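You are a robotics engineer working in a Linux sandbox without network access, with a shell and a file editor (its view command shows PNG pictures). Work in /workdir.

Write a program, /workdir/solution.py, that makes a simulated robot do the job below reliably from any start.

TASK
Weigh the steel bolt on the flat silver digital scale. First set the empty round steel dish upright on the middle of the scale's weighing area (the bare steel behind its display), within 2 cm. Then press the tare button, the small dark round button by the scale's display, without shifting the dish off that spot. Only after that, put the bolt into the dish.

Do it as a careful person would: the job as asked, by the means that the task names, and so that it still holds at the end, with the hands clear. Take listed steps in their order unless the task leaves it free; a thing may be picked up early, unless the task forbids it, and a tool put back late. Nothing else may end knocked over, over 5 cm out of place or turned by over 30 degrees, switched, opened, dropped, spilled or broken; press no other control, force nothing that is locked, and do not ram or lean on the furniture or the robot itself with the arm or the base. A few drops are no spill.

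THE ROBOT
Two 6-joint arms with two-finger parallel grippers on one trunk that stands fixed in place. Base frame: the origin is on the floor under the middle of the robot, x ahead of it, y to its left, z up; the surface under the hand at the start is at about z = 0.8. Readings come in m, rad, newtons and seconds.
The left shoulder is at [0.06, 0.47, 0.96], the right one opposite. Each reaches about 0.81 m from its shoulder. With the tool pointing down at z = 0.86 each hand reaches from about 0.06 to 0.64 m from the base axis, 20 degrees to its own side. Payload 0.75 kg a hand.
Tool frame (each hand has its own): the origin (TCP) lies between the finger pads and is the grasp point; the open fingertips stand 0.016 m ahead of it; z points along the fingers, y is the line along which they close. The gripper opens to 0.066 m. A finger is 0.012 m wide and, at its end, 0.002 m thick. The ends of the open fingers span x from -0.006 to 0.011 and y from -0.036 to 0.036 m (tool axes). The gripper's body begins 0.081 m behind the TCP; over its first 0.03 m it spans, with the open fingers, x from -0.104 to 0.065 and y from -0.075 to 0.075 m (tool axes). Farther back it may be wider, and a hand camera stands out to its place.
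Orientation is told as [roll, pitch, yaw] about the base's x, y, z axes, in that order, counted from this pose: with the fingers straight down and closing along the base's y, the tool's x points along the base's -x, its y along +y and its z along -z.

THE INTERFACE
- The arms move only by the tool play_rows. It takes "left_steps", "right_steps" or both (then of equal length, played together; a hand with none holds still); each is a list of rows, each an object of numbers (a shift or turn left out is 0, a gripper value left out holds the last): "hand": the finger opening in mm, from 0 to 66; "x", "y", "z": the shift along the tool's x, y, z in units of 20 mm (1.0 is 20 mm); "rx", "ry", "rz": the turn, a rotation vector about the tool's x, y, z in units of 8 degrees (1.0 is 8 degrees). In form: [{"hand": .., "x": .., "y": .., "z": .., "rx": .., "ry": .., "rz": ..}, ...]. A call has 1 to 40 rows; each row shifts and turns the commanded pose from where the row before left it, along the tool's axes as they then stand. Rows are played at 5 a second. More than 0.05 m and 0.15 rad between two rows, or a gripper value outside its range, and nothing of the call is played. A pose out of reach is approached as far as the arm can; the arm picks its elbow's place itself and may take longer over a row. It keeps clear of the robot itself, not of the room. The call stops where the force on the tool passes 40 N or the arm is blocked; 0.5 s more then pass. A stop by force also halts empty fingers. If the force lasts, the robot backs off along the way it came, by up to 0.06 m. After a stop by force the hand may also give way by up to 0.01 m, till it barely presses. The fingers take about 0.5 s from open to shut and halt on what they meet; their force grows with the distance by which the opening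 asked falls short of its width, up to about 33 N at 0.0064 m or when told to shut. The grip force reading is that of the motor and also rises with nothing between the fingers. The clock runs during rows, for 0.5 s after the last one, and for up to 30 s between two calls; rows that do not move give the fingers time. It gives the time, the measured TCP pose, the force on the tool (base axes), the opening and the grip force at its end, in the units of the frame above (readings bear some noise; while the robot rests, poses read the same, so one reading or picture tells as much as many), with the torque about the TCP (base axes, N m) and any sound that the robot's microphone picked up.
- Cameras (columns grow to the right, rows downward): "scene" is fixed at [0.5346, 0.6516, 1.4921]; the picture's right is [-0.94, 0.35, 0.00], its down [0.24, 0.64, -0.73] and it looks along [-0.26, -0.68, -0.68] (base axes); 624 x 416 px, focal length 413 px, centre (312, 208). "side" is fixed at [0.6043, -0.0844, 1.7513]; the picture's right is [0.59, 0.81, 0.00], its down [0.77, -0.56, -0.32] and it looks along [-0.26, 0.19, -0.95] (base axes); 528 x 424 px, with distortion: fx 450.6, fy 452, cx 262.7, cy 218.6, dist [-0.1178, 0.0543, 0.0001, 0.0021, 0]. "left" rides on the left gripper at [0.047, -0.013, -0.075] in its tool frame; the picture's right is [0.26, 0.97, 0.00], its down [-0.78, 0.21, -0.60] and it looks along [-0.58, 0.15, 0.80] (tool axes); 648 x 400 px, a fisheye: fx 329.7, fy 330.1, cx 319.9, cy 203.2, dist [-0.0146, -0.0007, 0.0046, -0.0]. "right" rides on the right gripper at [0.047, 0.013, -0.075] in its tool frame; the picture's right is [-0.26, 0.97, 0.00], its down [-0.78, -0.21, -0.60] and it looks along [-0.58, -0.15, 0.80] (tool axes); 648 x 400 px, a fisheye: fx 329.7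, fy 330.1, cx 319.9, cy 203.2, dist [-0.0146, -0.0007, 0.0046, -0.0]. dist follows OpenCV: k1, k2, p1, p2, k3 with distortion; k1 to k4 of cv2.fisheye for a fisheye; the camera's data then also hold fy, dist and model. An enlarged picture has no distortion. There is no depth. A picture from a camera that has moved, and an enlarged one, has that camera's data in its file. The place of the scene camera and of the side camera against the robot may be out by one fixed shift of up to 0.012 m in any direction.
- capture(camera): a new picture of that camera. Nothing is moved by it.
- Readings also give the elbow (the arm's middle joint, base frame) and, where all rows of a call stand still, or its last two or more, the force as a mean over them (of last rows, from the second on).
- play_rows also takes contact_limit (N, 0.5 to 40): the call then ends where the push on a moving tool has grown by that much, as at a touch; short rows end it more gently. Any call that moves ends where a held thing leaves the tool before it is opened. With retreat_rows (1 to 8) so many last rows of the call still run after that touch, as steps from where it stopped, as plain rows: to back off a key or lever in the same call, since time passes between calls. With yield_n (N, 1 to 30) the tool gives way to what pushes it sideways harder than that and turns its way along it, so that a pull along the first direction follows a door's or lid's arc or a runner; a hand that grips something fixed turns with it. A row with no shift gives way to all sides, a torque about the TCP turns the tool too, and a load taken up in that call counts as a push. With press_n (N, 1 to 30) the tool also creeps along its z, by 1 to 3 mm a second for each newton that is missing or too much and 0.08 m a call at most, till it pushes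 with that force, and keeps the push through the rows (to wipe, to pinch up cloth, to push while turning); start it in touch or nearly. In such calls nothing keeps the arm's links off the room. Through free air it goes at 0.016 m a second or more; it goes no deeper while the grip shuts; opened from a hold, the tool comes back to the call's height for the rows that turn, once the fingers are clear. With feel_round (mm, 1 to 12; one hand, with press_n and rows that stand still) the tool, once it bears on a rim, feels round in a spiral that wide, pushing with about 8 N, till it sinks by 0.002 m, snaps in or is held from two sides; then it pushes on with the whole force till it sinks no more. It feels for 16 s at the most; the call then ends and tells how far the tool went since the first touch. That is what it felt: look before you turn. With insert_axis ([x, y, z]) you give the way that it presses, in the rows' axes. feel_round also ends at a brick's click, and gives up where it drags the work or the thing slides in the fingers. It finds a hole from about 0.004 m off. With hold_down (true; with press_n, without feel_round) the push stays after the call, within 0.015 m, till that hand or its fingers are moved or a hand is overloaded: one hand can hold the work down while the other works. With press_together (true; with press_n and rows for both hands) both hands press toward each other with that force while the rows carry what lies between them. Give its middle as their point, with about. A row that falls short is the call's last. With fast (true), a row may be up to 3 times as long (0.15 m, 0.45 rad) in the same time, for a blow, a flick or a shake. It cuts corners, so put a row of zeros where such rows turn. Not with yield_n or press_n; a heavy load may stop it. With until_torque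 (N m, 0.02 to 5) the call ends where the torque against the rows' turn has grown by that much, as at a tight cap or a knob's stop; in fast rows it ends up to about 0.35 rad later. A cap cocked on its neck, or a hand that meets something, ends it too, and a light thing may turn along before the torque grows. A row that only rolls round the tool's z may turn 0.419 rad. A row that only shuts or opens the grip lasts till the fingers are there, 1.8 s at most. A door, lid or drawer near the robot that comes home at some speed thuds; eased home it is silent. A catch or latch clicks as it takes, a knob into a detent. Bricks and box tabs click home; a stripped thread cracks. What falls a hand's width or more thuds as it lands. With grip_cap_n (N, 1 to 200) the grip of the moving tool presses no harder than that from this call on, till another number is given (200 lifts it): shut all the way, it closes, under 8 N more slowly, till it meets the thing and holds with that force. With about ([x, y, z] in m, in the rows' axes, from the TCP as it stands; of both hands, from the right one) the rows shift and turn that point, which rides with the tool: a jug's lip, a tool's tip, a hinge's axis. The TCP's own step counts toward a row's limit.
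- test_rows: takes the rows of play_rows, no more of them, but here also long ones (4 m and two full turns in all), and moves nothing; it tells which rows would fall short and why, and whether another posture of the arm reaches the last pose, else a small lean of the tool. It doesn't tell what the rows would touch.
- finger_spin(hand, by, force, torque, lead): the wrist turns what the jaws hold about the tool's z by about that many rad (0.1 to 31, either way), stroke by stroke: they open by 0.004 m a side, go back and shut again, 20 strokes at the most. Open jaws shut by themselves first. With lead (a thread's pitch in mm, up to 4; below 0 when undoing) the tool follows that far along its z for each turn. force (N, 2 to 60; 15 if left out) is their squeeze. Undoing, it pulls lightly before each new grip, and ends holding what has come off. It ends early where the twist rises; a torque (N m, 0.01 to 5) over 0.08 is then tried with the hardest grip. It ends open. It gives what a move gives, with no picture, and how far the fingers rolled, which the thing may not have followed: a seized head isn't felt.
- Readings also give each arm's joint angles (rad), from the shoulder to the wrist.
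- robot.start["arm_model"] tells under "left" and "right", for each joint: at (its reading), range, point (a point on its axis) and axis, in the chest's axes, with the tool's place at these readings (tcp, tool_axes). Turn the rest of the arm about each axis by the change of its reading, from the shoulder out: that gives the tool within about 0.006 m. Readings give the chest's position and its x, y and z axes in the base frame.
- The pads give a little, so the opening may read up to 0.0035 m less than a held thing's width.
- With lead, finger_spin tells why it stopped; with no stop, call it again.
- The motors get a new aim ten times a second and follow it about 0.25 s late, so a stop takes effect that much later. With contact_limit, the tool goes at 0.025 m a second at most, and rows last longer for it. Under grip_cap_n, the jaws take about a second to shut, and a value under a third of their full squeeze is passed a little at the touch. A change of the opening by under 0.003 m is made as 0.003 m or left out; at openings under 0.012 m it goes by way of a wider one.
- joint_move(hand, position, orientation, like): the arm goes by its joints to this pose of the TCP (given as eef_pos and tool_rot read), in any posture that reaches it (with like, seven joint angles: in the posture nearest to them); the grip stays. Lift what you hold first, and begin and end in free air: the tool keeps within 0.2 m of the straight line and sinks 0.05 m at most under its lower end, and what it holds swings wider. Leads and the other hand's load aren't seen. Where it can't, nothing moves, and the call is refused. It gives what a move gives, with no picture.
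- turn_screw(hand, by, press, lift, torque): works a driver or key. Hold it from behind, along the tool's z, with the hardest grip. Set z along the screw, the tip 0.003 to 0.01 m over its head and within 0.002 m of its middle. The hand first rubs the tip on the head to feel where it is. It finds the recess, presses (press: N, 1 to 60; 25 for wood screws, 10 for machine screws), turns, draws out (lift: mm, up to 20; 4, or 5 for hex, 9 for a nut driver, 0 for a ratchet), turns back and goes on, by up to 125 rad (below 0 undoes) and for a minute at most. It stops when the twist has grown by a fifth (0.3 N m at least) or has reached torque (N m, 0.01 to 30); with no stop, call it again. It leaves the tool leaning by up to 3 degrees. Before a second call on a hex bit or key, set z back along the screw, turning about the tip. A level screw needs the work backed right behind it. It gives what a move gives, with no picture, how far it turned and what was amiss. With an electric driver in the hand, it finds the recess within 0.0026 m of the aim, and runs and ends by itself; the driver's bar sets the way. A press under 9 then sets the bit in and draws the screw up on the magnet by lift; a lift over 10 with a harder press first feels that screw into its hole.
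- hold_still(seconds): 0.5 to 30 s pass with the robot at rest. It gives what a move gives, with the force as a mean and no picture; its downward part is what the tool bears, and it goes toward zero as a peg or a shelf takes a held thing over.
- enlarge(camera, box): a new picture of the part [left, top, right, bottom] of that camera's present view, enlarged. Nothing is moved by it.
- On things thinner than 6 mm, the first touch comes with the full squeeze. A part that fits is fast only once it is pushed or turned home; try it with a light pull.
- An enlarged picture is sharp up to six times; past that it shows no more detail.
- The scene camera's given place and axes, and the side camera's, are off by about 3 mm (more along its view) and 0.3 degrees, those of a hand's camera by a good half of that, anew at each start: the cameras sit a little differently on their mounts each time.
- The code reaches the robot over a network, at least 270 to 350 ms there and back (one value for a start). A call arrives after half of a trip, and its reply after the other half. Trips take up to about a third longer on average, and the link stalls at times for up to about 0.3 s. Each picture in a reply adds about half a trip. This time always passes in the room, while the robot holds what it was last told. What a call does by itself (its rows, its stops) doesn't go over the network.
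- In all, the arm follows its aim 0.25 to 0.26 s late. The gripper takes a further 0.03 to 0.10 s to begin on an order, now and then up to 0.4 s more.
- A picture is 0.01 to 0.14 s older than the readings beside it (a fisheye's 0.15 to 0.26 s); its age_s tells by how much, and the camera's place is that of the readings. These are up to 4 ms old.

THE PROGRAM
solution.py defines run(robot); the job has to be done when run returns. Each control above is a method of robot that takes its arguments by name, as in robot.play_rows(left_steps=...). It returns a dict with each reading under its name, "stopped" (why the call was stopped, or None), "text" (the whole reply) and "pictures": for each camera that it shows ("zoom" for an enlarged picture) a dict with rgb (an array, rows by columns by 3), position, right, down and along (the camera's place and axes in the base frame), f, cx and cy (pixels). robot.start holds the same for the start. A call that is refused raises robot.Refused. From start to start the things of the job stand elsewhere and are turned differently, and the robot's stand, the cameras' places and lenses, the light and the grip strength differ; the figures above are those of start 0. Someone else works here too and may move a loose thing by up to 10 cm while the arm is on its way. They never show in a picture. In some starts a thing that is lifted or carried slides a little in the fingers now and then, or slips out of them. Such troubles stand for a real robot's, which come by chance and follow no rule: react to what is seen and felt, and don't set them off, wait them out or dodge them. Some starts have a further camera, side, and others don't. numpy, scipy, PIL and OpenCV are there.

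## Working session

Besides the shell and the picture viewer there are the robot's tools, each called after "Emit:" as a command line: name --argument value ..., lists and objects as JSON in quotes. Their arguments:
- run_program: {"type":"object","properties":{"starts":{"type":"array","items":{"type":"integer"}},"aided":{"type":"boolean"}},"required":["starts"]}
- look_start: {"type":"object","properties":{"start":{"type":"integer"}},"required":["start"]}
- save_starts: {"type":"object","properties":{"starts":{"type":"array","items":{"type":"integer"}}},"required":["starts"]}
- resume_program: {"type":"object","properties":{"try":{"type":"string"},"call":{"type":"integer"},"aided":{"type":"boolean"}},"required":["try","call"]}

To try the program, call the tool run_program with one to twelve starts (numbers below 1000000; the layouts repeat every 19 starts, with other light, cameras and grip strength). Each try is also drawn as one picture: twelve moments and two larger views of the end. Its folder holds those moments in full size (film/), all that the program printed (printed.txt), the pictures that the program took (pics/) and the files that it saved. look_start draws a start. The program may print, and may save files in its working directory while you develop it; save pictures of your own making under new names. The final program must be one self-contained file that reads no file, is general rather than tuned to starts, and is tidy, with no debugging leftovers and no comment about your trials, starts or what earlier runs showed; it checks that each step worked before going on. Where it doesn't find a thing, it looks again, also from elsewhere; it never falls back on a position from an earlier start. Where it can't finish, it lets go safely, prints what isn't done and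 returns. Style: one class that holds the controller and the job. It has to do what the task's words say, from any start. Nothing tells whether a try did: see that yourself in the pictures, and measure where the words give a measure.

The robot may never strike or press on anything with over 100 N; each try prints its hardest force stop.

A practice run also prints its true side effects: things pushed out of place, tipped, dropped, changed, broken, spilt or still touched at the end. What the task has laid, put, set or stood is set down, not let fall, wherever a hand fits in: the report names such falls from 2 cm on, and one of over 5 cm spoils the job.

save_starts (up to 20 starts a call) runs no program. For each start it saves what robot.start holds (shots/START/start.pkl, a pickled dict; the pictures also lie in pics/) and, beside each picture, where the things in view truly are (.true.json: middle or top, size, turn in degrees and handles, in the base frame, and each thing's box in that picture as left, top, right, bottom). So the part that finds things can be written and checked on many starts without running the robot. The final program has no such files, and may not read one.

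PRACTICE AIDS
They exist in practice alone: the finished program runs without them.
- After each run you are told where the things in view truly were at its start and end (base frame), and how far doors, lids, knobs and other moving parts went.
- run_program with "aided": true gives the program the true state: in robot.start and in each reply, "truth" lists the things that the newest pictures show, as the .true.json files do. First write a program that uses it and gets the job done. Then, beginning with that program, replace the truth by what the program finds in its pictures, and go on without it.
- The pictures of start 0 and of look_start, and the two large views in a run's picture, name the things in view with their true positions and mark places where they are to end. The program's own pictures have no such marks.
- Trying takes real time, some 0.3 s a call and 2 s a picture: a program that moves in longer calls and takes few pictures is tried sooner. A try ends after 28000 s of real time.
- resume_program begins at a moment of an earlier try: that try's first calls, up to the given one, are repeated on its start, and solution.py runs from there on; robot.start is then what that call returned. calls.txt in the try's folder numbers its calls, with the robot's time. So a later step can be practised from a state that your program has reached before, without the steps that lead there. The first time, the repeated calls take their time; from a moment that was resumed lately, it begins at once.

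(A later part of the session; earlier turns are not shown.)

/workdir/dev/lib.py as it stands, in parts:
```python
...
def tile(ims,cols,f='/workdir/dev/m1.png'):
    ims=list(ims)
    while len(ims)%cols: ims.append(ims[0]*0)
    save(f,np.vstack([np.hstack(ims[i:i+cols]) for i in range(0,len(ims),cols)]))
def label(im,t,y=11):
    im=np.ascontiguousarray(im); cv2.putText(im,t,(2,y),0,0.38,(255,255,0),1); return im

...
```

```bash
cd /workdir; sed -n 421,900p dev/main.py
```

```text
        return np.stack([pic['f'] * x + pic['cx'], pic.get('fy', pic['f']) * y + pic['cy']], -1)

    def sample(self, pic, points, res):
        """Log brightness, greenness and visibility at a grid of points spaced about res apart."""
        rgb = pic['rgb'].astype(np.float32)
        spacing = pic['f'] * res / np.linalg.norm(points.mean((0, 1)) - pic['position'])
        if spacing > 1.2:
            rgb = self.blur(rgb, 0.4 * spacing)
        pixels = np.clip(self.project(pic, points) - 0.5, -9, 9999).astype(np.float32)
        logs = np.log(cv2.remap(rgb, pixels, None, cv2.INTER_LINEAR, borderMode=cv2.BORDER_REPLICATE) + 15)
        seen = cv2.remap(pic['clear'], pixels, None, cv2.INTER_NEAREST) > 0
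        return logs.mean(-1), logs[..., 1] - (logs[..., 0] + logs[..., 2]) / 2, seen

    def plan(self, pic, middle, half, res, axes=np.eye(3)):
        """The picture laid flat on a plane: its points, log brightness, greenness and visibility."""
        x, y = np.meshgrid(*(np.arange(-size, size, res) + res / 2 for size in np.broadcast_to(half, 2)),
                           indexing='ij')
        points = middle + x[..., None] * axes[:, 0] + y[..., None] * axes[:, 1]
        return (points, *self.sample(pic, points, res))

    @staticmethod
    def blur(image, sigma):
        return cv2.GaussianBlur(image, (0, 0), sigma)

    def edges(self, light, seen, spread):
        """Edge directions as complex numbers of doubled angle, near 1 in size on any clear edge."""
        gx, gy = np.gradient(self.blur(light, 0.7))
        power = self.blur(gx * gx + gy * gy, spread) + 0.012 ** 2
        return (self.blur(gx * gx - gy * gy, spread) + 2j * self.blur(gx * gy, spread)) / power * seen

    @staticmethod
    def roundness(field, radius):
        """How well the edges follow a circle of that radius (in pixels) about each pixel."""
        reach = int(radius) + 4
        x, y = np.mgrid[-reach:reach + 1, -reach:reach + 1]
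        ring = np.exp(-(np.hypot(x, y) - radius) ** 2)
        kernel = ring * np.exp(2j * np.arctan2(y, x)) / ring.sum()
        return sum(cv2.filter2D(part(field), -1, part(kernel), borderType=cv2.BORDER_CONSTANT)
                   for part in (np.real, np.imag))

    @staticmethod
    def patch_mean(image, res, yaw, middle, half):
        """The mean over a rectangle that is turned by yaw (degrees) about each pixel."""
        reach = int(np.hypot(*np.abs(middle) + half) / res) + 1
        x, y = np.mgrid[-reach:reach + 1, -reach:reach + 1] * res
        offsets = (x + 1j * y) * np.exp(-1j * np.radians(yaw)) - complex(*middle)
        kernel = np.prod([np.clip((size - np.abs(offset)) / res + 0.5, 0, 1)
                          for offset, size in zip((offsets.real, offsets.imag), half)], 0)
        return cv2.filter2D(image, -1, kernel / kernel.sum(), borderType=cv2.BORDER_CONSTANT)

    @staticmethod
    def peaks(score, size, count):
        found = np.argwhere((score == maximum_filter(score, size)) & (score > 0))
        return found[np.argsort(-score[tuple(found.T)])[:count]]

    @staticmethod
    def outline(middle, half, corner, step):
        """Points and outward normals along a level rectangle with round corners, or a circle."""
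        inner = np.array(half) - corner
        points, normals = [], []
        for quarter in range(4):
            side = np.array([np.cos(quarter * np.pi / 2), np.sin(quarter * np.pi / 2)])
            along = np.array([-side[1], side[0]])
            length = abs(inner @ along)
            for shift in np.arange(-length + step / 2, length, step):
                points.append(side * (inner + corner) + shift * along)
                normals.append(side)
            count = int(corner * np.pi / 2 / step)
            for angle in (np.arange(count) + 0.5) / max(count, 1) * np.pi / 2:
                normals.append(np.cos(angle) * side + np.sin(angle) * along)
                points.append((side + along) * inner + corner * normals[-1])
        return np.pad(points, ((0, 0), (0, 1))) + middle, np.pad(normals, ((0, 0), (0, 1)))

    def fit(self, pic, parts, position, axes, slack):
        """Pull a thing's outlines onto the picture's edges; slack is how far it may shift and turn."""
        points, normals = (np.vstack(column) for column in zip(*parts))
        prior, moved = (0.002 / np.asarray(slack)) ** 2, np.zeros(6)
        for reach in (0.008, 0.006, 0.004, 0.003, 0.002, 0.002):
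            steps = np.linspace(-reach, reach, 33)
            arms, outward = points @ axes.T, normals @ axes.T
            light, green, seen = self.sample(pic, position + arms[:, None] + steps[:, None] * outward[:, None],
                                             0.0005)
            width = 0.0005 / (steps[1] - steps[0])
            slope = width * np.hypot(*gaussian_filter1d([light, 2 * green], width, order=1, mode='nearest'))
            best = np.argmax(slope * np.exp(-(steps / reach) ** 2), 1)
            strength = slope[np.arange(len(best)), best]
            trust = seen.all(1) * strength ** 2 / (strength ** 2 + 0.012 ** 2)
            rays = position + arms - pic['position']
            planes = np.cross(rays + steps[best, None] * outward, np.cross(axes[:, 2], outward))
            planes /= np.linalg.norm(planes, axis=1, keepdims=True)
            error, jacobian = (rays * planes).sum(1), np.hstack([planes, np.cross(arms, planes)])
            change = np.zeros(6)
            for _ in range(6):
                weight = trust / (1 + ((error + jacobian @ change) / (0.25 * reach)) ** 2)
                change = -np.linalg.solve(jacobian.T * weight @ jacobian + np.diag(prior),
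                                          jacobian.T * weight @ error + prior * moved)
            moved += change
            position, axes = position + change[:3], Rotation.from_rotvec(change[3:]).as_matrix() @ axes
        return position, axes

    # ---------------------------------------------------------------- the arms

    @staticmethod
    def turn(axis, degrees):
        return Rotation.from_euler(axis, degrees, degrees=True).as_matrix()

    def position(self, hand):
        return np.array(self.readings[f'{hand}_eef_pos'])

    def pose(self, hand):
        turned = Rotation.from_euler('xyz', self.readings[f'{hand}_tool_rot'])
        return self.position(hand), turned.as_matrix() @ TOOL_DOWN

    def shoulder(self, hand):
        return np.add(self.robot.start['chest position'], self.robot.start['arm_model'][hand]['point'][1])

    def in_reach(self, hand, position, axes):
        return np.linalg.norm(position - WRIST_BACK * axes[:, 2] - self.shoulder(hand)) < WRIST_REACH

    def lean(self, hand, point, axes, offset):
        """The pose with point at offset in the tool frame, leaned about it as far as the reach needs."""
        hinge = np.cross(point - self.shoulder(hand), UP)
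        for angle in np.radians(np.arange(0, 41, 2)):
            leaned = Rotation.from_rotvec(angle * hinge / np.linalg.norm(hinge)).as_matrix() @ axes
            if self.in_reach(hand, point - leaned @ offset, leaned):
                return point - leaned @ offset, leaned
        raise RuntimeError(f'{np.round(point, 2)} is out of reach')

    def play(self, hand, rows):
        self.readings = self.robot.play_rows(**{f'{hand}_steps': rows})
        if self.readings['stopped']:
            self.aim[hand] = self.pose(hand)
            raise RuntimeError(self.readings['stopped'])

    def move(self, hand, position, axes=None, step=0.03, opening=None):
        """Move the commanded pose along a straight line and let the arm come to rest."""
        start, start_axes = self.aim[hand]
        position, axes = np.asarray(position), start_axes if axes is None else axes
        turn = Rotation.from_matrix(start_axes.T @ axes).as_rotvec()
        count = int(max(np.linalg.norm(position - start) / step, np.linalg.norm(turn) / 0.12)) + 1
        rows = []
        for done in np.arange(count) / count:
            shift = (position - start) @ start_axes @ Rotation.from_rotvec(turn * done).as_matrix()
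            values = np.concatenate([shift / 0.02, np.degrees(turn) / 8]) / count
            rows.append(dict(zip(('x', 'y', 'z', 'rx', 'ry', 'rz'), values.tolist())))
        if opening is not None:
            rows[0]['hand'] = opening
        self.parked.discard(hand)
        self.play(hand, rows + [{'x': 0.0}] * 2)
        self.aim[hand] = position, axes
        if np.linalg.norm(self.position(hand) - position) > 0.045:
            self.aim[hand] = self.pose(hand)
            raise RuntimeError(f'the {hand} hand fell short of its aim')

    def view(self, hand, point, axes, offset, opening=66):
        """With the other hand parked, bring point to offset in the tool frame; gives the tool's axes."""
        self.park(*(other for other in SIDE if other != hand))
        self.hand = hand
        position, axes = self.lean(hand, point, axes, offset)
        self.move(hand, position, axes, opening=opening)
        return axes

    def park(self, *hands):
        for hand in hands:
            if hand not in self.parked:
                self.move(hand, [0.24, 0.38 * SIDE[hand], 1.06], TOOL_DOWN, opening=66)
                self.parked.add(hand)

    def lift(self, hand, height):
        """Rise to height; a rising arm trails its command."""
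        self.move(hand, [*self.aim[hand][0][:2], height + 0.014], step=0.012)

    def feel(self, hand, goal, search, step, way=-UP, firm=3.0):
        """Sink along way to goal, over the last stretch in short steps, and end at a touch or a click.

        Joint friction shows in the force, so a touch is a push that grows while the hand stalls.
        """
        self.move(hand, goal - search * way - SAG * UP, step=0.008)
        free = max(self.readings[f'{hand}_contact_force'][2], 5.5)
        for _ in range(int(search / step) + 10):
            before = self.position(hand)
            ahead = (goal - before) @ way
            if ahead < 0.001:
                return
            sideways = np.clip(goal - before - ahead * way, -0.003, 0.003)
            self.move(hand, self.aim[hand][0] + 0.6 * sideways + min(step, ahead + 0.001) * way)
            push = self.readings[f'{hand}_contact_force'][2] - free
            stalled = (self.position(hand) - before) @ way < 0.4 * step
            if 'click' in self.readings['text']:
                return
            if push > 9 or (stalled and push > firm):
                break
        self.move(hand, [*self.aim[hand][0][:2], self.position(hand)[2] - SAG / 2])

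    def set_opening(self, hand, millimetres):
        self.play(hand, [{'hand': millimetres}] * 3)

    def grip(self, hand, name, thinnest):
        self.set_opening(hand, 0)
        self.holding = True
        self.check_hold(hand, name, thinnest)

    def check_hold(self, hand, name, thinnest):
        if self.readings[f'{hand}_opening'] < thinnest:
            raise RuntimeError(f'the {name} is not in the fingers')

    def release(self, hand, opening):
        """Open and draw back along the fingers."""
        self.set_opening(hand, opening)
        self.holding = False
        position, axes = self.aim[hand]
        self.move(hand, position - 0.085 * axes[:, 2], step=0.015)

    def let_go(self):
        """After trouble: set down whatever the hand still holds, and get clear of the bench."""
        hand = self.hand
        try:
            position = self.position(hand)
            if self.holding and self.readings[f'{hand}_opening'] > 0.001:
                self.feel(hand, [*position[:2], BENCH_Z + 0.01], position[2] - BENCH_Z - 0.015, 0.003)
                self.release(hand, 30)
            self.holding = False
            self.lift(hand, max(position[2], BENCH_Z + 0.13))
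        except (RuntimeError, self.robot.Refused) as trouble:
            print(f'Trouble while getting clear: {trouble}')


def run(robot):
    BoltWeigher(robot).run()
```

```bash
cd /workdir; cat dev/lib.py; ls runs; cat runs/006_start23/trace.txt | cut -c1-220
```

```text
import numpy as np, cv2, json, pickle
def load_pic(path):
    p=json.load(open(path+'.json'))
    p={k:(np.array(v) if isinstance(v,list) else v) for k,v in p.items()}
    p['rgb']=cv2.cvtColor(cv2.imread(path+'.png'),cv2.COLOR_BGR2RGB)
    return p
def truth(s):
    T={}
    for c in ('scene','left','right','side'):
        try:
            for t in json.load(open(f'/workdir/shots/{s}/pics/000_{c}.true.json'))['things']: T.setdefault(t['name'],t)
        except FileNotFoundError: pass
    return T
def start(s): return pickle.load(open(f'/workdir/shots/{s}/start.pkl','rb'))
def project(p,X):
    X=np.asarray(X,float)
    R=np.array([p['right'],p['down'],p['along']])
    c=(X-p['position'])@R.T
    m=p.get('model')
    if m=='fisheye':
        r=np.hypot(c[...,0],c[...,1])+1e-12; th=np.arctan2(r,c[...,2]); k=p['dist']
        d=th*(1+k[0]*th**2+k[1]*th**4+k[2]*th**6+k[3]*th**8)/r
        x,y=c[...,0]*d,c[...,1]*d
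    else:
        x,y=c[...,0]/c[...,2],c[...,1]/c[...,2]
        if m=='radial':
            k1,k2,p1,p2,k3=p['dist']; r2=x*x+y*y; g=1+k1*r2+k2*r2**2+k3*r2**3
            x,y=x*g+2*p1*x*y+p2*(r2+2*x*x),y*g+p1*(r2+2*y*y)+2*p2*x*y
    return np.stack([p['f']*x+p['cx'],p.get('fy',p['f'])*y+p['cy']],-1)
def rect(p,c,half,z,res):
    # up = +x, left = +y
    n=int(2*half/res); a=(np.arange(n)-(n-1)/2)*res
    X=np.stack(np.broadcast_arrays(c[0]-a[:,None],c[1]-a[None,:],z),-1)
    uv=project(p,X).astype(np.float32)-0.5
    return cv2.remap(p['rgb'],uv[...,0],uv[...,1],cv2.INTER_LINEAR)
def save(f,im): cv2.imwrite(f,cv2.cvtColor(im,cv2.COLOR_RGB2BGR) if im.ndim==3 else im)
def grid(im,step):
    im=im.copy(); n=im.shape[0]
    for k in range(-20,21):
        v=int(round((n-1)/2+k*step))
        if 0<=v<n:
            im[v,::4]=(255,0,0) if k else (0,255,0); im[::4,v]=(255,0,0) if k else (0,255,0)
    return im
import glob
def items(tags=None,runs='/workdir/runs/*/log.pkl',shots=True):
    """yield name,tag,cam,pic,truthdict,now"""
    if shots:
        for s in sorted(int(p.split('/')[-1]) for p in glob.glob('/workdir/shots/*')):
            d=start(s); T=truth(s)
            for c,p in d['pictures'].items():
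                if tags is None or c in tags: yield f's{s}',c,c,p,T,d
    for f in sorted(glob.glob(runs)):
        T={}
        for e in pickle.load(open(f,'rb')):
            T=dict(T); T.update({t['name']:t for t in e['truth'] or []})
            if tags is None or e['tag'] in tags: yield f.split('/')[-2].replace('_start','_'),e['tag'],e['cam'],e['pic'],T,e['now']
def tile(ims,cols,f='/workdir/dev/m1.png'):
    ims=list(ims)
    while len(ims)%cols: ims.append(ims[0]*0)
    save(f,np.vstack([np.hstack(ims[i:i+cols]) for i in range(0,len(ims),cols)]))
def label(im,t,y=11):
    im=np.ascontiguousarray(im); cv2.putText(im,t,(2,y),0,0.38,(255,255,0),1); return im

def prep(V,p,cam,now):
    from scipy.spatial.transform import Rotation
    p['moving']=cam in('left','right'); p['clear']=np.ones(p['rgb'].shape[:2],np.uint8)
    if p['moving']:
        R=Rotation.from_euler('xyz',now[cam+'_tool_rot']).as_matrix()@np.diag([-1,1,-1.])
        V.mask_fingers(p,np.array(now[cam+'_eef_pos']),R,now[cam+'_opening'])
002_start0
003_start0
004_start9
005_start1
005_start13
005_start16
005_start18
005_start5
005_start8
006_start23
006_start24
006_start35
1 t=4 inspect/find_scale/overviews/park l p=[ 240.   378.5 1061.2] F=[9.4, -7.4, 5.3] op=0.0661  lag=[ 0.  -1.5  1.2]
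2 t=6 inspect/find_scale/overviews/park r p=[ 240.6 -380.5 1059.1] F=[9.9, 6.1, 5.1] op=0.0661  lag=[ 0.6 -0.5 -0.9]
3 PIC[0] inspect/find_scale/overviews/capture scene dish[0.321, -0.282, 0.821]t0 bolt[0.354, 0.187, 0.809]t0
    see_scale -> ([315.9   7.9 818.2], rot[ 0.1 -0.1 -0.3]) score=1.59 
4 t=11 inspect/view r p=[220.8   5.6 984.7] F=[-6.5, -22.8, -6.2] op=0.0661  lag=[-0.1 -2.7  1.7]
5 PIC[1] inspect/look_at_scale/capture right dish[0.321, -0.282, 0.821]t0 bolt[0.354, 0.187, 0.809]t0
    see_scale -> ([312.2  -7.4 817.9], rot[-2.2 -2.8  3.7]) score=1.60 
    look_at_scale ->  ([303.  -7. 818.], rot[-0.  -0.  -0.3]) skew rot[ 2.2  2.8 -3.9]
    see_dish -> None score=0.58 
    count_digits -> 1 
    inspect -> None centred=False tared=False loaded=False clicked=None
6 t=16 move_dish/find_dish/overviews/park r p=[ 240.8 -379.5 1059. ] F=[9.5, 6.2, 4.7] op=0.0661  lag=[ 0.8  0.5 -1. ]
7 PIC[2] move_dish/find_dish/overviews/capture scene dish[0.321, -0.282, 0.821]t0 bolt[0.354, 0.187, 0.809]t0
    see_dish -> [ 335.2 -273.6  800. ] score=1.27 
8 t=19 move_dish/take_dish/view r p=[ 260.8 -305.9  984.3] F=[0.3, -3.0, 6.8] op=0.0661  lag=[ 1.6 -0.6  6.5]
9 PIC[3] move_dish/take_dish/capture right dish[0.321, -0.282, 0.821]t0 bolt[0.354, 0.187, 0.809]t0
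    see_dish -> [ 321.8 -294.1  800. ] score=1.22 
10 t=21 move_dish/take_dish r p=[ 280.1 -367.9  889. ] F=[-0.7, 0.6, 8.5] op=0.0451  lag=[2.2 2.2 6.1]
11 PIC[4] move_dish/take_dish/capture right dish[0.321, -0.282, 0.821]t0 bolt[0.354, 0.187, 0.809]t0
    see_dish -> [ 304.7 -288.7  800. ] score=0.52 
12 t=24 let_go/lift r p=[ 275.4 -369.   938.3] F=[3.7, 2.0, -9.9] op=0.0451  lag=[-2.5  1.1 -5.7]
13 t=28 inspect/view r p=[208.9  -8.9 983.5] F=[-5.2, -18.6, -5.5] op=0.0661  lag=[ 0.9 -2.4  0.5]
14 PIC[5] inspect/look_at_scale/capture right dish[0.321, -0.282, 0.821]t0 bolt[0.354, 0.187, 0.809]t0
    see_scale -> ([311.2  -6.  818.4], rot[-1.9 -2.6  3.9]) score=1.50 
    look_at_scale ->  ([303.7  -7.5 818. ], rot[-0.  -0.  -0.3]) skew rot[ 1.9  2.6 -4.1]
    see_dish -> None score=0.54 
    count_digits -> 1 
    inspect -> None centred=False tared=False loaded=False clicked=None
15 t=32 move_dish/find_dish/overviews/park r p=[ 241.7 -376.3 1058.5] F=[9.6, 7.4, 4.8] op=0.0661  lag=[ 1.7  3.7 -1.5]
16 PIC[6] move_dish/find_dish/overviews/capture scene dish[0.321, -0.282, 0.821]t0 bolt[0.354, 0.187, 0.809]t0
    see_dish -> [ 335.2 -273.7  800. ] score=1.28 
17 t=35 move_dish/take_dish/view r p=[ 259.8 -305.1  982.6] F=[0.6, -1.6, 7.0] op=0.0661  lag=[0.6 0.2 4.8]
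18 PIC[7] move_dish/take_dish/capture right dish[0.321, -0.282, 0.821]t0 bolt[0.354, 0.187, 0.809]t0
    see_dish -> [ 321.6 -293.5  800. ] score=1.24 
19 t=38 move_dish/take_dish r p=[ 278.9 -367.5  888.1] F=[-0.6, 1.4, 9.0] op=0.0451  lag=[1.2 2.  5.2]
20 PIC[8] move_dish/take_dish/capture right dish[0.321, -0.282, 0.821]t0 bolt[0.354, 0.187, 0.809]t0
    see_dish -> [ 303.8 -286.9  800. ] score=0.51 
    feel goal [ 286.6 -354.1  834. ]
21 t=40 move_dish/take_dish/feel/feel r p=[ 282.3 -363.4  865. ] F=[0.1, -2.2, 8.4] op=0.0451  lag=[1.5 0.8 5.1]
22 t=41 move_dish/take_dish/feel/feel r p=[ 283.1 -361.1  859.3] F=[0.5, -2.2, 8.6] op=0.0451  lag=[2.  1.6 5.2]
23 t=43 move_dish/take_dish/feel/feel r p=[ 284.5 -359.8  853. ] F=[1.4, -2.1, 8.4] op=0.0451  lag=[3.  1.6 4.8]
24 t=44 move_dish/take_dish/feel/feel r p=[ 284.2 -357.7  846.7] F=[2.1, -1.9, 8.8] op=0.0451  lag=[2.5 2.1 4.3]
25 t=46 move_dish/take_dish/feel/feel r p=[ 285.6 -356.2  841. ] F=[2.5, -3.2, 8.3] op=0.0451  lag=[2.8 2.1 4.3]
26 t=47 move_dish/take_dish/feel/feel r p=[ 286.6 -353.9  835. ] F=[0.5, -2.1, 7.2] op=0.0451  lag=[2.9 2.7 4. ]
27 t=49 move_dish/take_dish/grip/set_opening r p=[ 286.3 -353.6  835. ] F=[-0.3, 0.0, 5.7] op=0.0046 
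28 t=51 move_dish/lift r p=[ 278.7 -355.9  887.6] F=[2.9, 2.9, -14.9] op=0.0038  lag=[-5.   0.7 -8.4]
29 t=55 move_dish r p=[317.5 -80.6 882.3] F=[-10.0, -12.4, -2.0] op=0.0038  lag=[ 2.1 -3.3  0.3]
    feel goal [315.4 -77.3 841. ]
30 t=57 move_dish/feel/feel r p=[319.1 -77.7 860.1] F=[2.3, 0.9, 3.5] op=0.0038  lag=[ 3.7 -0.4  3.1]
31 t=59 move_dish/feel/feel r p=[317.2 -78.  857.6] F=[1.8, 1.8, 4.5] op=0.0038  lag=[ 3.6 -1.   3.1]
32 t=60 move_dish/feel/feel r p=[315.7 -77.4 855. ] F=[1.5, 0.0, 3.8] op=0.0038  lag=[ 3.1 -0.8  3. ]
33 t=61 move_dish/feel/feel r p=[315.9 -77.2 854. ] F=[1.2, -0.5, 4.7] op=0.0038  lag=[ 3.5 -0.7  4.5]
34 t=63 move_dish/feel/feel r p=[315.6 -77.  853. ] F=[1.6, 0.2, 8.1] op=0.0038  lag=[ 3.5 -0.5  6. ]
35 t=64 move_dish/feel/feel r p=[315.7 -76.6 852.8] F=[-1.9, -5.9, 11.9] op=0.0038  lag=[3.7 0.1 8.3]
36 t=66 move_dish/feel/feel r p=[315.6 -76.5 852.6] F=[-1.6, -4.2, 2.0] op=0.0038  lag=[3.6 0.2 2.8]
37 t=67 move_dish/release/set_opening r p=[314.8 -76.3 852.7] F=[-1.5, -2.7, 1.8] op=0.0357 
38 t=70 move_dish/release r p=[ 309.9 -107.   916.3] F=[-0.6, 0.8, -10.2] op=0.0357  lag=[ -2.1  -1.3 -13.4]
39 t=72 inspect/view r p=[210.1  -7.9 986.6] F=[-6.0, -20.3, -4.9] op=0.0658  lag=[ 1.4 -0.9  3.6]
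40 PIC[9] inspect/look_at_scale/capture right dish[0.317, 0.001, 0.839]t0 bolt[0.354, 0.187, 0.809]t0
    see_scale -> ([311.8  -7.3 814.8], rot[-2.5  0.1  3.2]) score=1.45 
    look_at_scale ->  ([312.1  -6.  818. ], rot[-0.  -0.  -0.3]) skew rot[ 2.5 -0.1 -3.5]
    see_dish -> [329.2  -5.3 818. ] score=1.05 
    count_digits -> 3 
    inspect -> None centred=True tared=False loaded=False clicked=None
41 t=75 press_tare/view r p=[223.7 -62.5 860.5] F=[5.6, 17.2, -3.3] op=0.0437  lag=[ -0.1  -0.8 -12.7]
42 PIC[10] press_tare/look_at_scale/capture right dish[0.317, 0.001, 0.839]t0 bolt[0.354, 0.187, 0.809]t0
    see_scale -> None score=0.31 
43 t=78 let_go/lift r p=[224.9 -63.9 929. ] F=[0.7, 2.3, -8.3] op=0.0437  lag=[  1.1  -2.2 -15. ]
44 t=82 inspect/find_scale/overviews/park r p=[ 240.8 -378.7 1055.2] F=[3.9, 4.5, -4.3] op=0.0658  lag=[ 0.8  1.3 -4.8]
45 PIC[11] inspect/find_scale/overviews/capture scene dish[0.317, 0.001, 0.839]t0 bolt[0.354, 0.187, 0.809]t0
    see_scale -> ([315.8   7.9 818.1], rot[ 0.  -0.1 -0.3]) score=1.47 
46 t=86 inspect/view r p=[222.6   7.2 985.2] F=[-7.0, -22.5, -6.6] op=0.0658  lag=[ 1.8 -1.2  2.2]
47 PIC[12] inspect/look_at_scale/capture right dish[0.317, 0.001, 0.839]t0 bolt[0.354, 0.187, 0.809]t0
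    see_scale -> ([312.4  -8.5 813.5], rot[-3.2 -0.1  3. ]) score=1.51 
    look_at_scale ->  ([311.5  -4.1 818. ], rot[-0.  -0.  -0.3]) skew rot[ 3.2  0.  -3.3]
    see_dish -> [327.8  -3.2 818. ] score=1.21 
    count_digits -> 3 
    inspect -> None centred=True tared=False loaded=False clicked=None
48 t=89 press_tare/view r p=[222.3 -59.6 861.9] F=[4.2, 18.1, -2.9] op=0.0437  lag=[ -0.9   0.2 -11.3]
49 PIC[13] press_tare/look_at_scale/capture right dish[0.317, 0.001, 0.839]t0 bolt[0.354, 0.187, 0.809]t0
    see_scale -> None score=0.45 
50 t=92 let_go/lift r p=[222.8 -61.9 928.7] F=[0.1, 0.7, -8.4] op=0.0437  lag=[ -0.4  -2.1 -15.3]
51 t=96 inspect/find_scale/overviews/park r p=[ 239.1 -380.3 1056.6] F=[2.6, 3.7, -6.6] op=0.0658  lag=[-0.9 -0.3 -3.4]
52 PIC[14] inspect/find_scale/overviews/capture scene dish[0.317, 0.001, 0.839]t0 bolt[0.354, 0.187, 0.809]t0
    see_scale -> ([315.8   7.9 818.1], rot[ 0.  -0.1 -0.3]) score=1.46 
53 t=101 inspect/view r p=[222.8   5.9 985.7] F=[-7.1, -22.4, -5.7] op=0.0658  lag=[ 2.  -2.4  2.7]
54 PIC[15] inspect/look_at_scale/capture right dish[0.317, 0.001, 0.839]t0 bolt[0.354, 0.187, 0.809]t0
    see_scale -> ([312.1  -8.3 812.3], rot[-2.9  1.   3.1]) score=1.53 
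    look_at_scale ->  ([314.5  -4.9 818. ], rot[ 0.   0.  -0.3]) skew rot[ 2.9 -1.  -3.4]
    see_dish -> [332.1  -5.4 818. ] score=1.16 
    count_digits -> 3 
    inspect -> None centred=True tared=False loaded=False clicked=None
55 t=104 press_tare/view r p=[225.8 -61.6 862.7] F=[4.4, 17.0, -3.7] op=0.0437  lag=[ -0.4  -1.1 -10.5]
56 PIC[16] press_tare/look_at_scale/capture right dish[0.317, 0.001, 0.839]t0 bolt[0.354, 0.187, 0.809]t0
    see_scale -> ([284.2  15.9 813.8], rot[-0.9 -1.1 17.5]) score=0.61 
    look_at_scale ->  ([294.9   6.4 818. ], rot[ 0.1 -0.1  8.4]) skew rot[ 0.9  1.1 -9.2]
57 t=106 press_tare/set_opening r p=[226.1 -61.8 862.9] F=[3.5, 12.0, -4.8] op=0.0 
    feel goal [220.7 -59.9 827.3]
58 t=108 press_tare/feel/feel r p=[225.  -58.8 847.4] F=[2.0, 1.8, 5.9] op=0.0  lag=[4.3 1.1 6.1]
59 t=110 press_tare/feel/feel r p=[223.4 -58.8 846.5] F=[2.2, 2.0, 6.0] op=0.0  lag=[4.5 1.8 6.7]
60 t=111 press_tare/feel/feel r p=[221.2 -59.4 844.4] F=[2.6, 1.7, 6.4] op=0.0  lag=[3.9 1.9 6.1]
61 t=112 press_tare/feel/feel r p=[220.7 -60.1 842.7] F=[1.9, 2.6, 5.6] op=0.0  lag=[3.7 1.5 5.9]
62 t=114 press_tare/feel/feel r p=[220.9 -60.3 841.3] F=[0.1, 0.9, 6.6] op=0.0  lag=[3.8 1.2 6. ]
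63 t=115 press_tare/feel/feel r p=[220.8 -60.2 839.3] F=[0.4, 0.1, 5.3] op=0.0  lag=[3.8 1.1 5.5]
64 t=117 press_tare/feel/feel r p=[220.5 -60.2 837.2] F=[0.0, 0.1, 5.8] op=0.0  lag=[3.6 0.9 4.9]
65 t=118 press_tare/feel/feel r p=[220.7 -59.9 836.3] F=[0.9, 0.9, 6.0] op=0.0  lag=[3.6 1.1 5.5]
66 t=119 press_tare/feel/feel r p=[220.8 -59.7 835.9] F=[1.6, 1.3, 7.5] op=0.0  lag=[3.7 1.3 6.6]
67 t=121 press_tare/feel/feel r p=[220.8 -59.4 834.3] F=[0.0, -1.5, 7.2] op=0.0 heard: click lag=[3.8 1.7 6.5]
68 t=123 press_tare/lift r p=[218.5 -66.4 886.4] F=[1.6, 1.5, -8.8] op=0.0  lag=[  1.5  -5.3 -14.9]
69 t=125 inspect/view r p=[204.4 -10.  983.9] F=[-5.4, -19.6, -5.2] op=0.0661  lag=[ 3.7 -2.4  1. ]
70 PIC[17] inspect/look_at_scale/capture right dish[0.317, 0.001, 0.839]t0 bolt[0.354, 0.187, 0.809]t0
    see_scale -> ([311.3  -6.6 814.5], rot[-2.1  1.   3.3]) score=1.45 
    look_at_scale ->  ([313.    9.7 818. ], rot[ 0.1 -0.1  8.4]) skew rot[ 2.3 -0.9  5.1]
    see_dish -> [330.6  13.  818. ] score=1.22 
    count_digits -> 1 
    inspect -> None centred=True tared=True loaded=False clicked=True
71 t=130 move_bolt/find_bolt/overviews/park r p=[ 240.3 -379.4 1059. ] F=[8.2, 6.6, 3.6] op=0.0661  lag=[ 0.3  0.6 -1. ]
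72 PIC[18] move_bolt/find_bolt/overviews/capture scene dish[0.317, 0.001, 0.839]t0 bolt[0.354, 0.187, 0.809]t0
    see_strips -> ([370.8 196.3 808.5], [429.3  89.8 808.5], [409.8  50.8 808.5]) score=0.58 
73 t=134 move_bolt/find_bolt/view l p=[ 332.9  199.7 1001.8] F=[-9.7, 11.4, -2.8] op=0.0661  lag=[-2.9  3.4  3.3]
74 PIC[19] move_bolt/find_bolt/capture left dish[0.317, 0.001, 0.839]t0 bolt[0.354, 0.187, 0.809]t0
    see_strips -> ([353.5 176.  808.5], [437.5 161.  808.5], [466.  204.5 808.5]) score=0.50 
75 PIC[20] move_bolt/find_bolt/see_bolt/see_thread/enlarge/enlarge left dish[0.317, 0.001, 0.839]t0 bolt[0.354, 0.187, 0.809]t0
    see_thread -> ([354.6 169.1 808.5], 100) score=0.65 
76 t=138 move_bolt/take_bolt/view l p=[356.7 169.8 916. ] F=[-1.4, 1.3, 4.1] op=0.0301  lag=[2.1 0.7 7.5]
77 PIC[21] move_bolt/take_bolt/capture left dish[0.317, 0.001, 0.839]t0 bolt[0.354, 0.187, 0.809]t0
78 PIC[22] move_bolt/take_bolt/see_thread/enlarge/enlarge left dish[0.317, 0.001, 0.839]t0 bolt[0.354, 0.187, 0.809]t0
    see_thread -> ([352.7 174.2 808.5], 104) score=0.60 
79 t=141 move_bolt/take_bolt/view l p=[354.5 172.1 864.7] F=[2.1, -3.7, 6.2] op=0.0301  lag=[ 1.8 -2.1  8.2]
80 PIC[23] move_bolt/take_bolt/capture left dish[0.317, 0.001, 0.839]t0 bolt[0.354, 0.187, 0.809]t0
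81 PIC[24] move_bolt/take_bolt/see_thread/enlarge/enlarge left dish[0.317, 0.001, 0.839]t0 bolt[0.354, 0.187, 0.809]t0
    see_thread -> ([351.8 176.3 808.5], 104) score=0.55 
    feel goal [352.4 173.9 809. ]
82 t=144 move_bolt/take_bolt/feel/feel l p=[355.5 170.9 837.6] F=[1.7, -0.8, 6.2] op=0.0301  lag=[ 3.1 -3.   9.6]
83 t=145 move_bolt/take_bolt/feel/feel l p=[352.7 173.9 833.3] F=[3.3, -2.7, 5.9] op=0.0301  lag=[ 2.1 -1.8  7.3]
84 t=147 move_bolt/take_bolt/feel/feel l p=[352.7 174.  832.4] F=[3.1, -2.1, 5.1] op=0.0301  lag=[ 2.3 -1.6  8.4]
85 t=148 move_bolt/take_bolt/feel/feel l p=[352.7 173.5 831.6] F=[2.0, -1.2, 5.7] op=0.0301  lag=[ 2.4 -2.1  9.6]
86 t=150 move_bolt/take_bolt/feel/feel l p=[352.7 173.8 828.9] F=[1.1, 0.2, 5.4] op=0.0301  lag=[ 2.6 -2.   8.9]
87 t=151 move_bolt/take_bolt/feel/feel l p=[352.8 173.3 827. ] F=[0.5, -0.5, 5.3] op=0.0301  lag=[ 2.9 -2.5  9. ]
88 t=152 move_bolt/take_bolt/feel/feel l p=[352.4 174.1 824.6] F=[2.2, -1.6, 6.1] op=0.0301  lag=[ 2.7 -2.1  8.6]
89 t=154 move_bolt/take_bolt/feel/feel l p=[352.3 173.8 822.7] F=[1.5, -0.5, 6.5] op=0.0301  lag=[ 2.6 -2.2  8.7]
90 t=155 move_bolt/take_bolt/feel/feel l p=[352.2 173.8 820.5] F=[1.1, -0.5, 5.4] op=0.0301  lag=[ 2.5 -2.3  8.5]
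91 t=157 move_bolt/take_bolt/feel/feel l p=[352.6 173.3 818.6] F=[2.3, -0.7, 6.2] op=0.0301  lag=[ 2.8 -2.8  8.6]
92 t=158 move_bolt/take_bolt/feel/feel l p=[352.  173.9 816.7] F=[2.5, -1.3, 6.2] op=0.0301  lag=[ 2.3 -2.6  8.7]
93 t=160 move_bolt/take_bolt/feel/feel l p=[351.9 174.1 815.6] F=[0.4, 0.3, 9.5] op=0.0297  lag=[ 1.9 -2.4  9.6]
94 t=161 move_bolt/take_bolt/feel/feel l p=[352.1 174.1 815.5] F=[-3.9, 4.8, 13.0] op=0.0297  lag=[ 1.8 -2.2 11.5]
95 t=163 move_bolt/take_bolt/feel/feel l p=[351.4 174.3 815.7] F=[0.3, -0.6, 0.7] op=0.0301  lag=[ 1.1 -2.   3.2]
96 t=164 move_bolt/take_bolt/grip/set_opening l p=[350.3 174.9 815.6] F=[2.3, -3.4, 3.1] op=0.0084 
97 t=167 move_bolt/lift l p=[346.9 179.3 897. ] F=[-0.7, -0.2, -10.8] op=0.0084  lag=[ -3.4   3.  -11. ]
98 t=170 move_bolt l p=[331.5  14.3 895.2] F=[-11.0, 20.5, -2.2] op=0.0084  lag=[0.6 2.  4.2]
    feel goal [330.9  12.3 840. ]
99 t=172 move_bolt/feel/feel l p=[332.8  10.8 866.7] F=[2.5, -2.0, 5.9] op=0.0084  lag=[ 1.9 -1.5  8.7]
100 t=174 move_bolt/feel/feel l p=[332.   12.  863.4] F=[2.5, -4.1, 5.1] op=0.0084  lag=[ 2.3 -1.2  7.4]
101 t=175 move_bolt/feel/feel l p=[331.5  12.5 861.1] F=[2.4, -4.4, 4.7] op=0.0084  lag=[ 2.5 -0.9  7.1]
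102 t=176 move_bolt/feel/feel l p=[331.3  11.6 860.6] F=[1.9, -2.3, 6.0] op=0.0084  lag=[ 2.7 -1.7  8.6]
103 t=178 move_bolt/feel/feel l p=[330.7  12.5 857.8] F=[2.6, -4.2, 5.6] op=0.0084  lag=[ 2.3 -1.2  7.8]
104 t=179 move_bolt/feel/feel l p=[330.9  12.3 856.2] F=[2.7, -2.4, 4.8] op=0.0084  lag=[ 2.4 -1.3  8.2]
105 t=181 move_bolt/feel/feel l p=[330.6  12.7 854.1] F=[-2.3, 4.8, 3.5] op=0.0084  lag=[ 2.2 -0.9  8.1]
106 t=182 move_bolt/feel/feel l p=[330.7  12.1 853. ] F=[-2.0, 3.9, 3.3] op=0.0084  lag=[ 2.1 -1.2  9. ]
107 t=184 move_bolt/feel/feel l p=[330.9  11.9 851.6] F=[0.1, -1.0, 4.7] op=0.0084  lag=[ 2.2 -1.6  9.6]
108 t=185 move_bolt/feel/feel l p=[330.7  12.2 849.4] F=[1.0, -3.0, 6.0] op=0.0084  lag=[ 2.1 -1.5  9.4]
109 t=186 move_bolt/feel/feel l p=[330.4  12.3 847.8] F=[2.5, -2.4, 6.1] op=0.0084  lag=[ 1.7 -1.5  9.8]
110 t=188 move_bolt/feel/feel l p=[330.5  12.1 847.4] F=[-1.7, 3.0, 8.5] op=0.0084  lag=[ 1.5 -1.7 11.4]
111 t=189 move_bolt/feel/feel l p=[330.9  11.9 847.1] F=[-2.4, 4.3, 10.7] op=0.0084  lag=[ 1.7 -2.  13.1]
112 t=190 move_bolt/feel/feel l p=[329.9  13.8 847.6] F=[-8.8, 13.7, -0.2] op=0.0084  lag=[ 0.7 -0.1  3.5]
113 t=192 move_bolt/release/set_opening l p=[329.9  13.9 847.5] F=[-1.6, 1.8, 1.7] op=0.0255 
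114 t=195 move_bolt/release l p=[327.9  16.9 910.1] F=[-0.1, -0.5, -9.0] op=0.0255  lag=[ -1.3   3.  -19. ]
115 t=198 inspect/view l p=[221.1  -5.2 970. ] F=[7.1, -20.0, 1.3] op=0.0655  lag=[  2.2  -0.8 -12.9]
116 PIC[25] inspect/look_at_scale/capture left dish[0.317, 0.001, 0.839]t0 bolt[0.329, 0.025, 0.841]t0
    see_scale -> ([294.1 -14.  814.4], rot[-0.1  1.  -1.4]) score=1.36 
    look_at_scale ->  ([297.3  -1.2 818. ], rot[ 0.1 -0.1  7.8]) skew rot[ 0.3 -1.   9.2]
    see_dish -> [314.3   3.2 818. ] score=0.84 
    count_digits -> 2 
    see_strips -> ([319.4  35.5 840.5], [355.4  44.5 840.5], [371.9  13.  840.5]) score=0.42 
117 PIC[26] inspect/see_bolt/see_thread/enlarge/enlarge left dish[0.317, 0.001, 0.839]t0 bolt[0.329, 0.025, 0.841]t0
    see_thread -> ([327.5  25.6 840.5], 128) score=0.85 
    inspect -> None centred=True tared=True loaded=True clicked=True
118 t=203 park l p=[ 241.1  380.  1060.6] F=[9.4, -6.9, 3.7] op=0.0655  lag=[1.1 0.  0.6]
```

```bash
cd /workdir/dev; cat > show2.py <<'EOF'
import sys, pickle
from lib import *
run, scale, cols = sys.argv[1], float(sys.argv[2]), int(sys.argv[3])
L=pickle.load(open(f'/workdir/runs/{run}/log2.pkl','rb'))
ims=[]
for i in map(int,sys.argv[4:]):
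    im=L[i]['pic']['rgb']; c=np.zeros((424,648,3),np.uint8)
    s=min(424/im.shape[0],648/im.shape[1],1); im=cv2.resize(im,None,fx=s,fy=s); c[:im.shape[0],:im.shape[1]]=im
    ims.append(label(cv2.resize(c,None,fx=scale,fy=scale,interpolation=cv2.INTER_AREA),f"{i} {L[i]['tag'][-40:]} {L[i]['cam']}"))
tile(ims,cols)
EOF
python3 show2.py 006_start23 1 2 9 10 13 16
```

```text
(no output)
```

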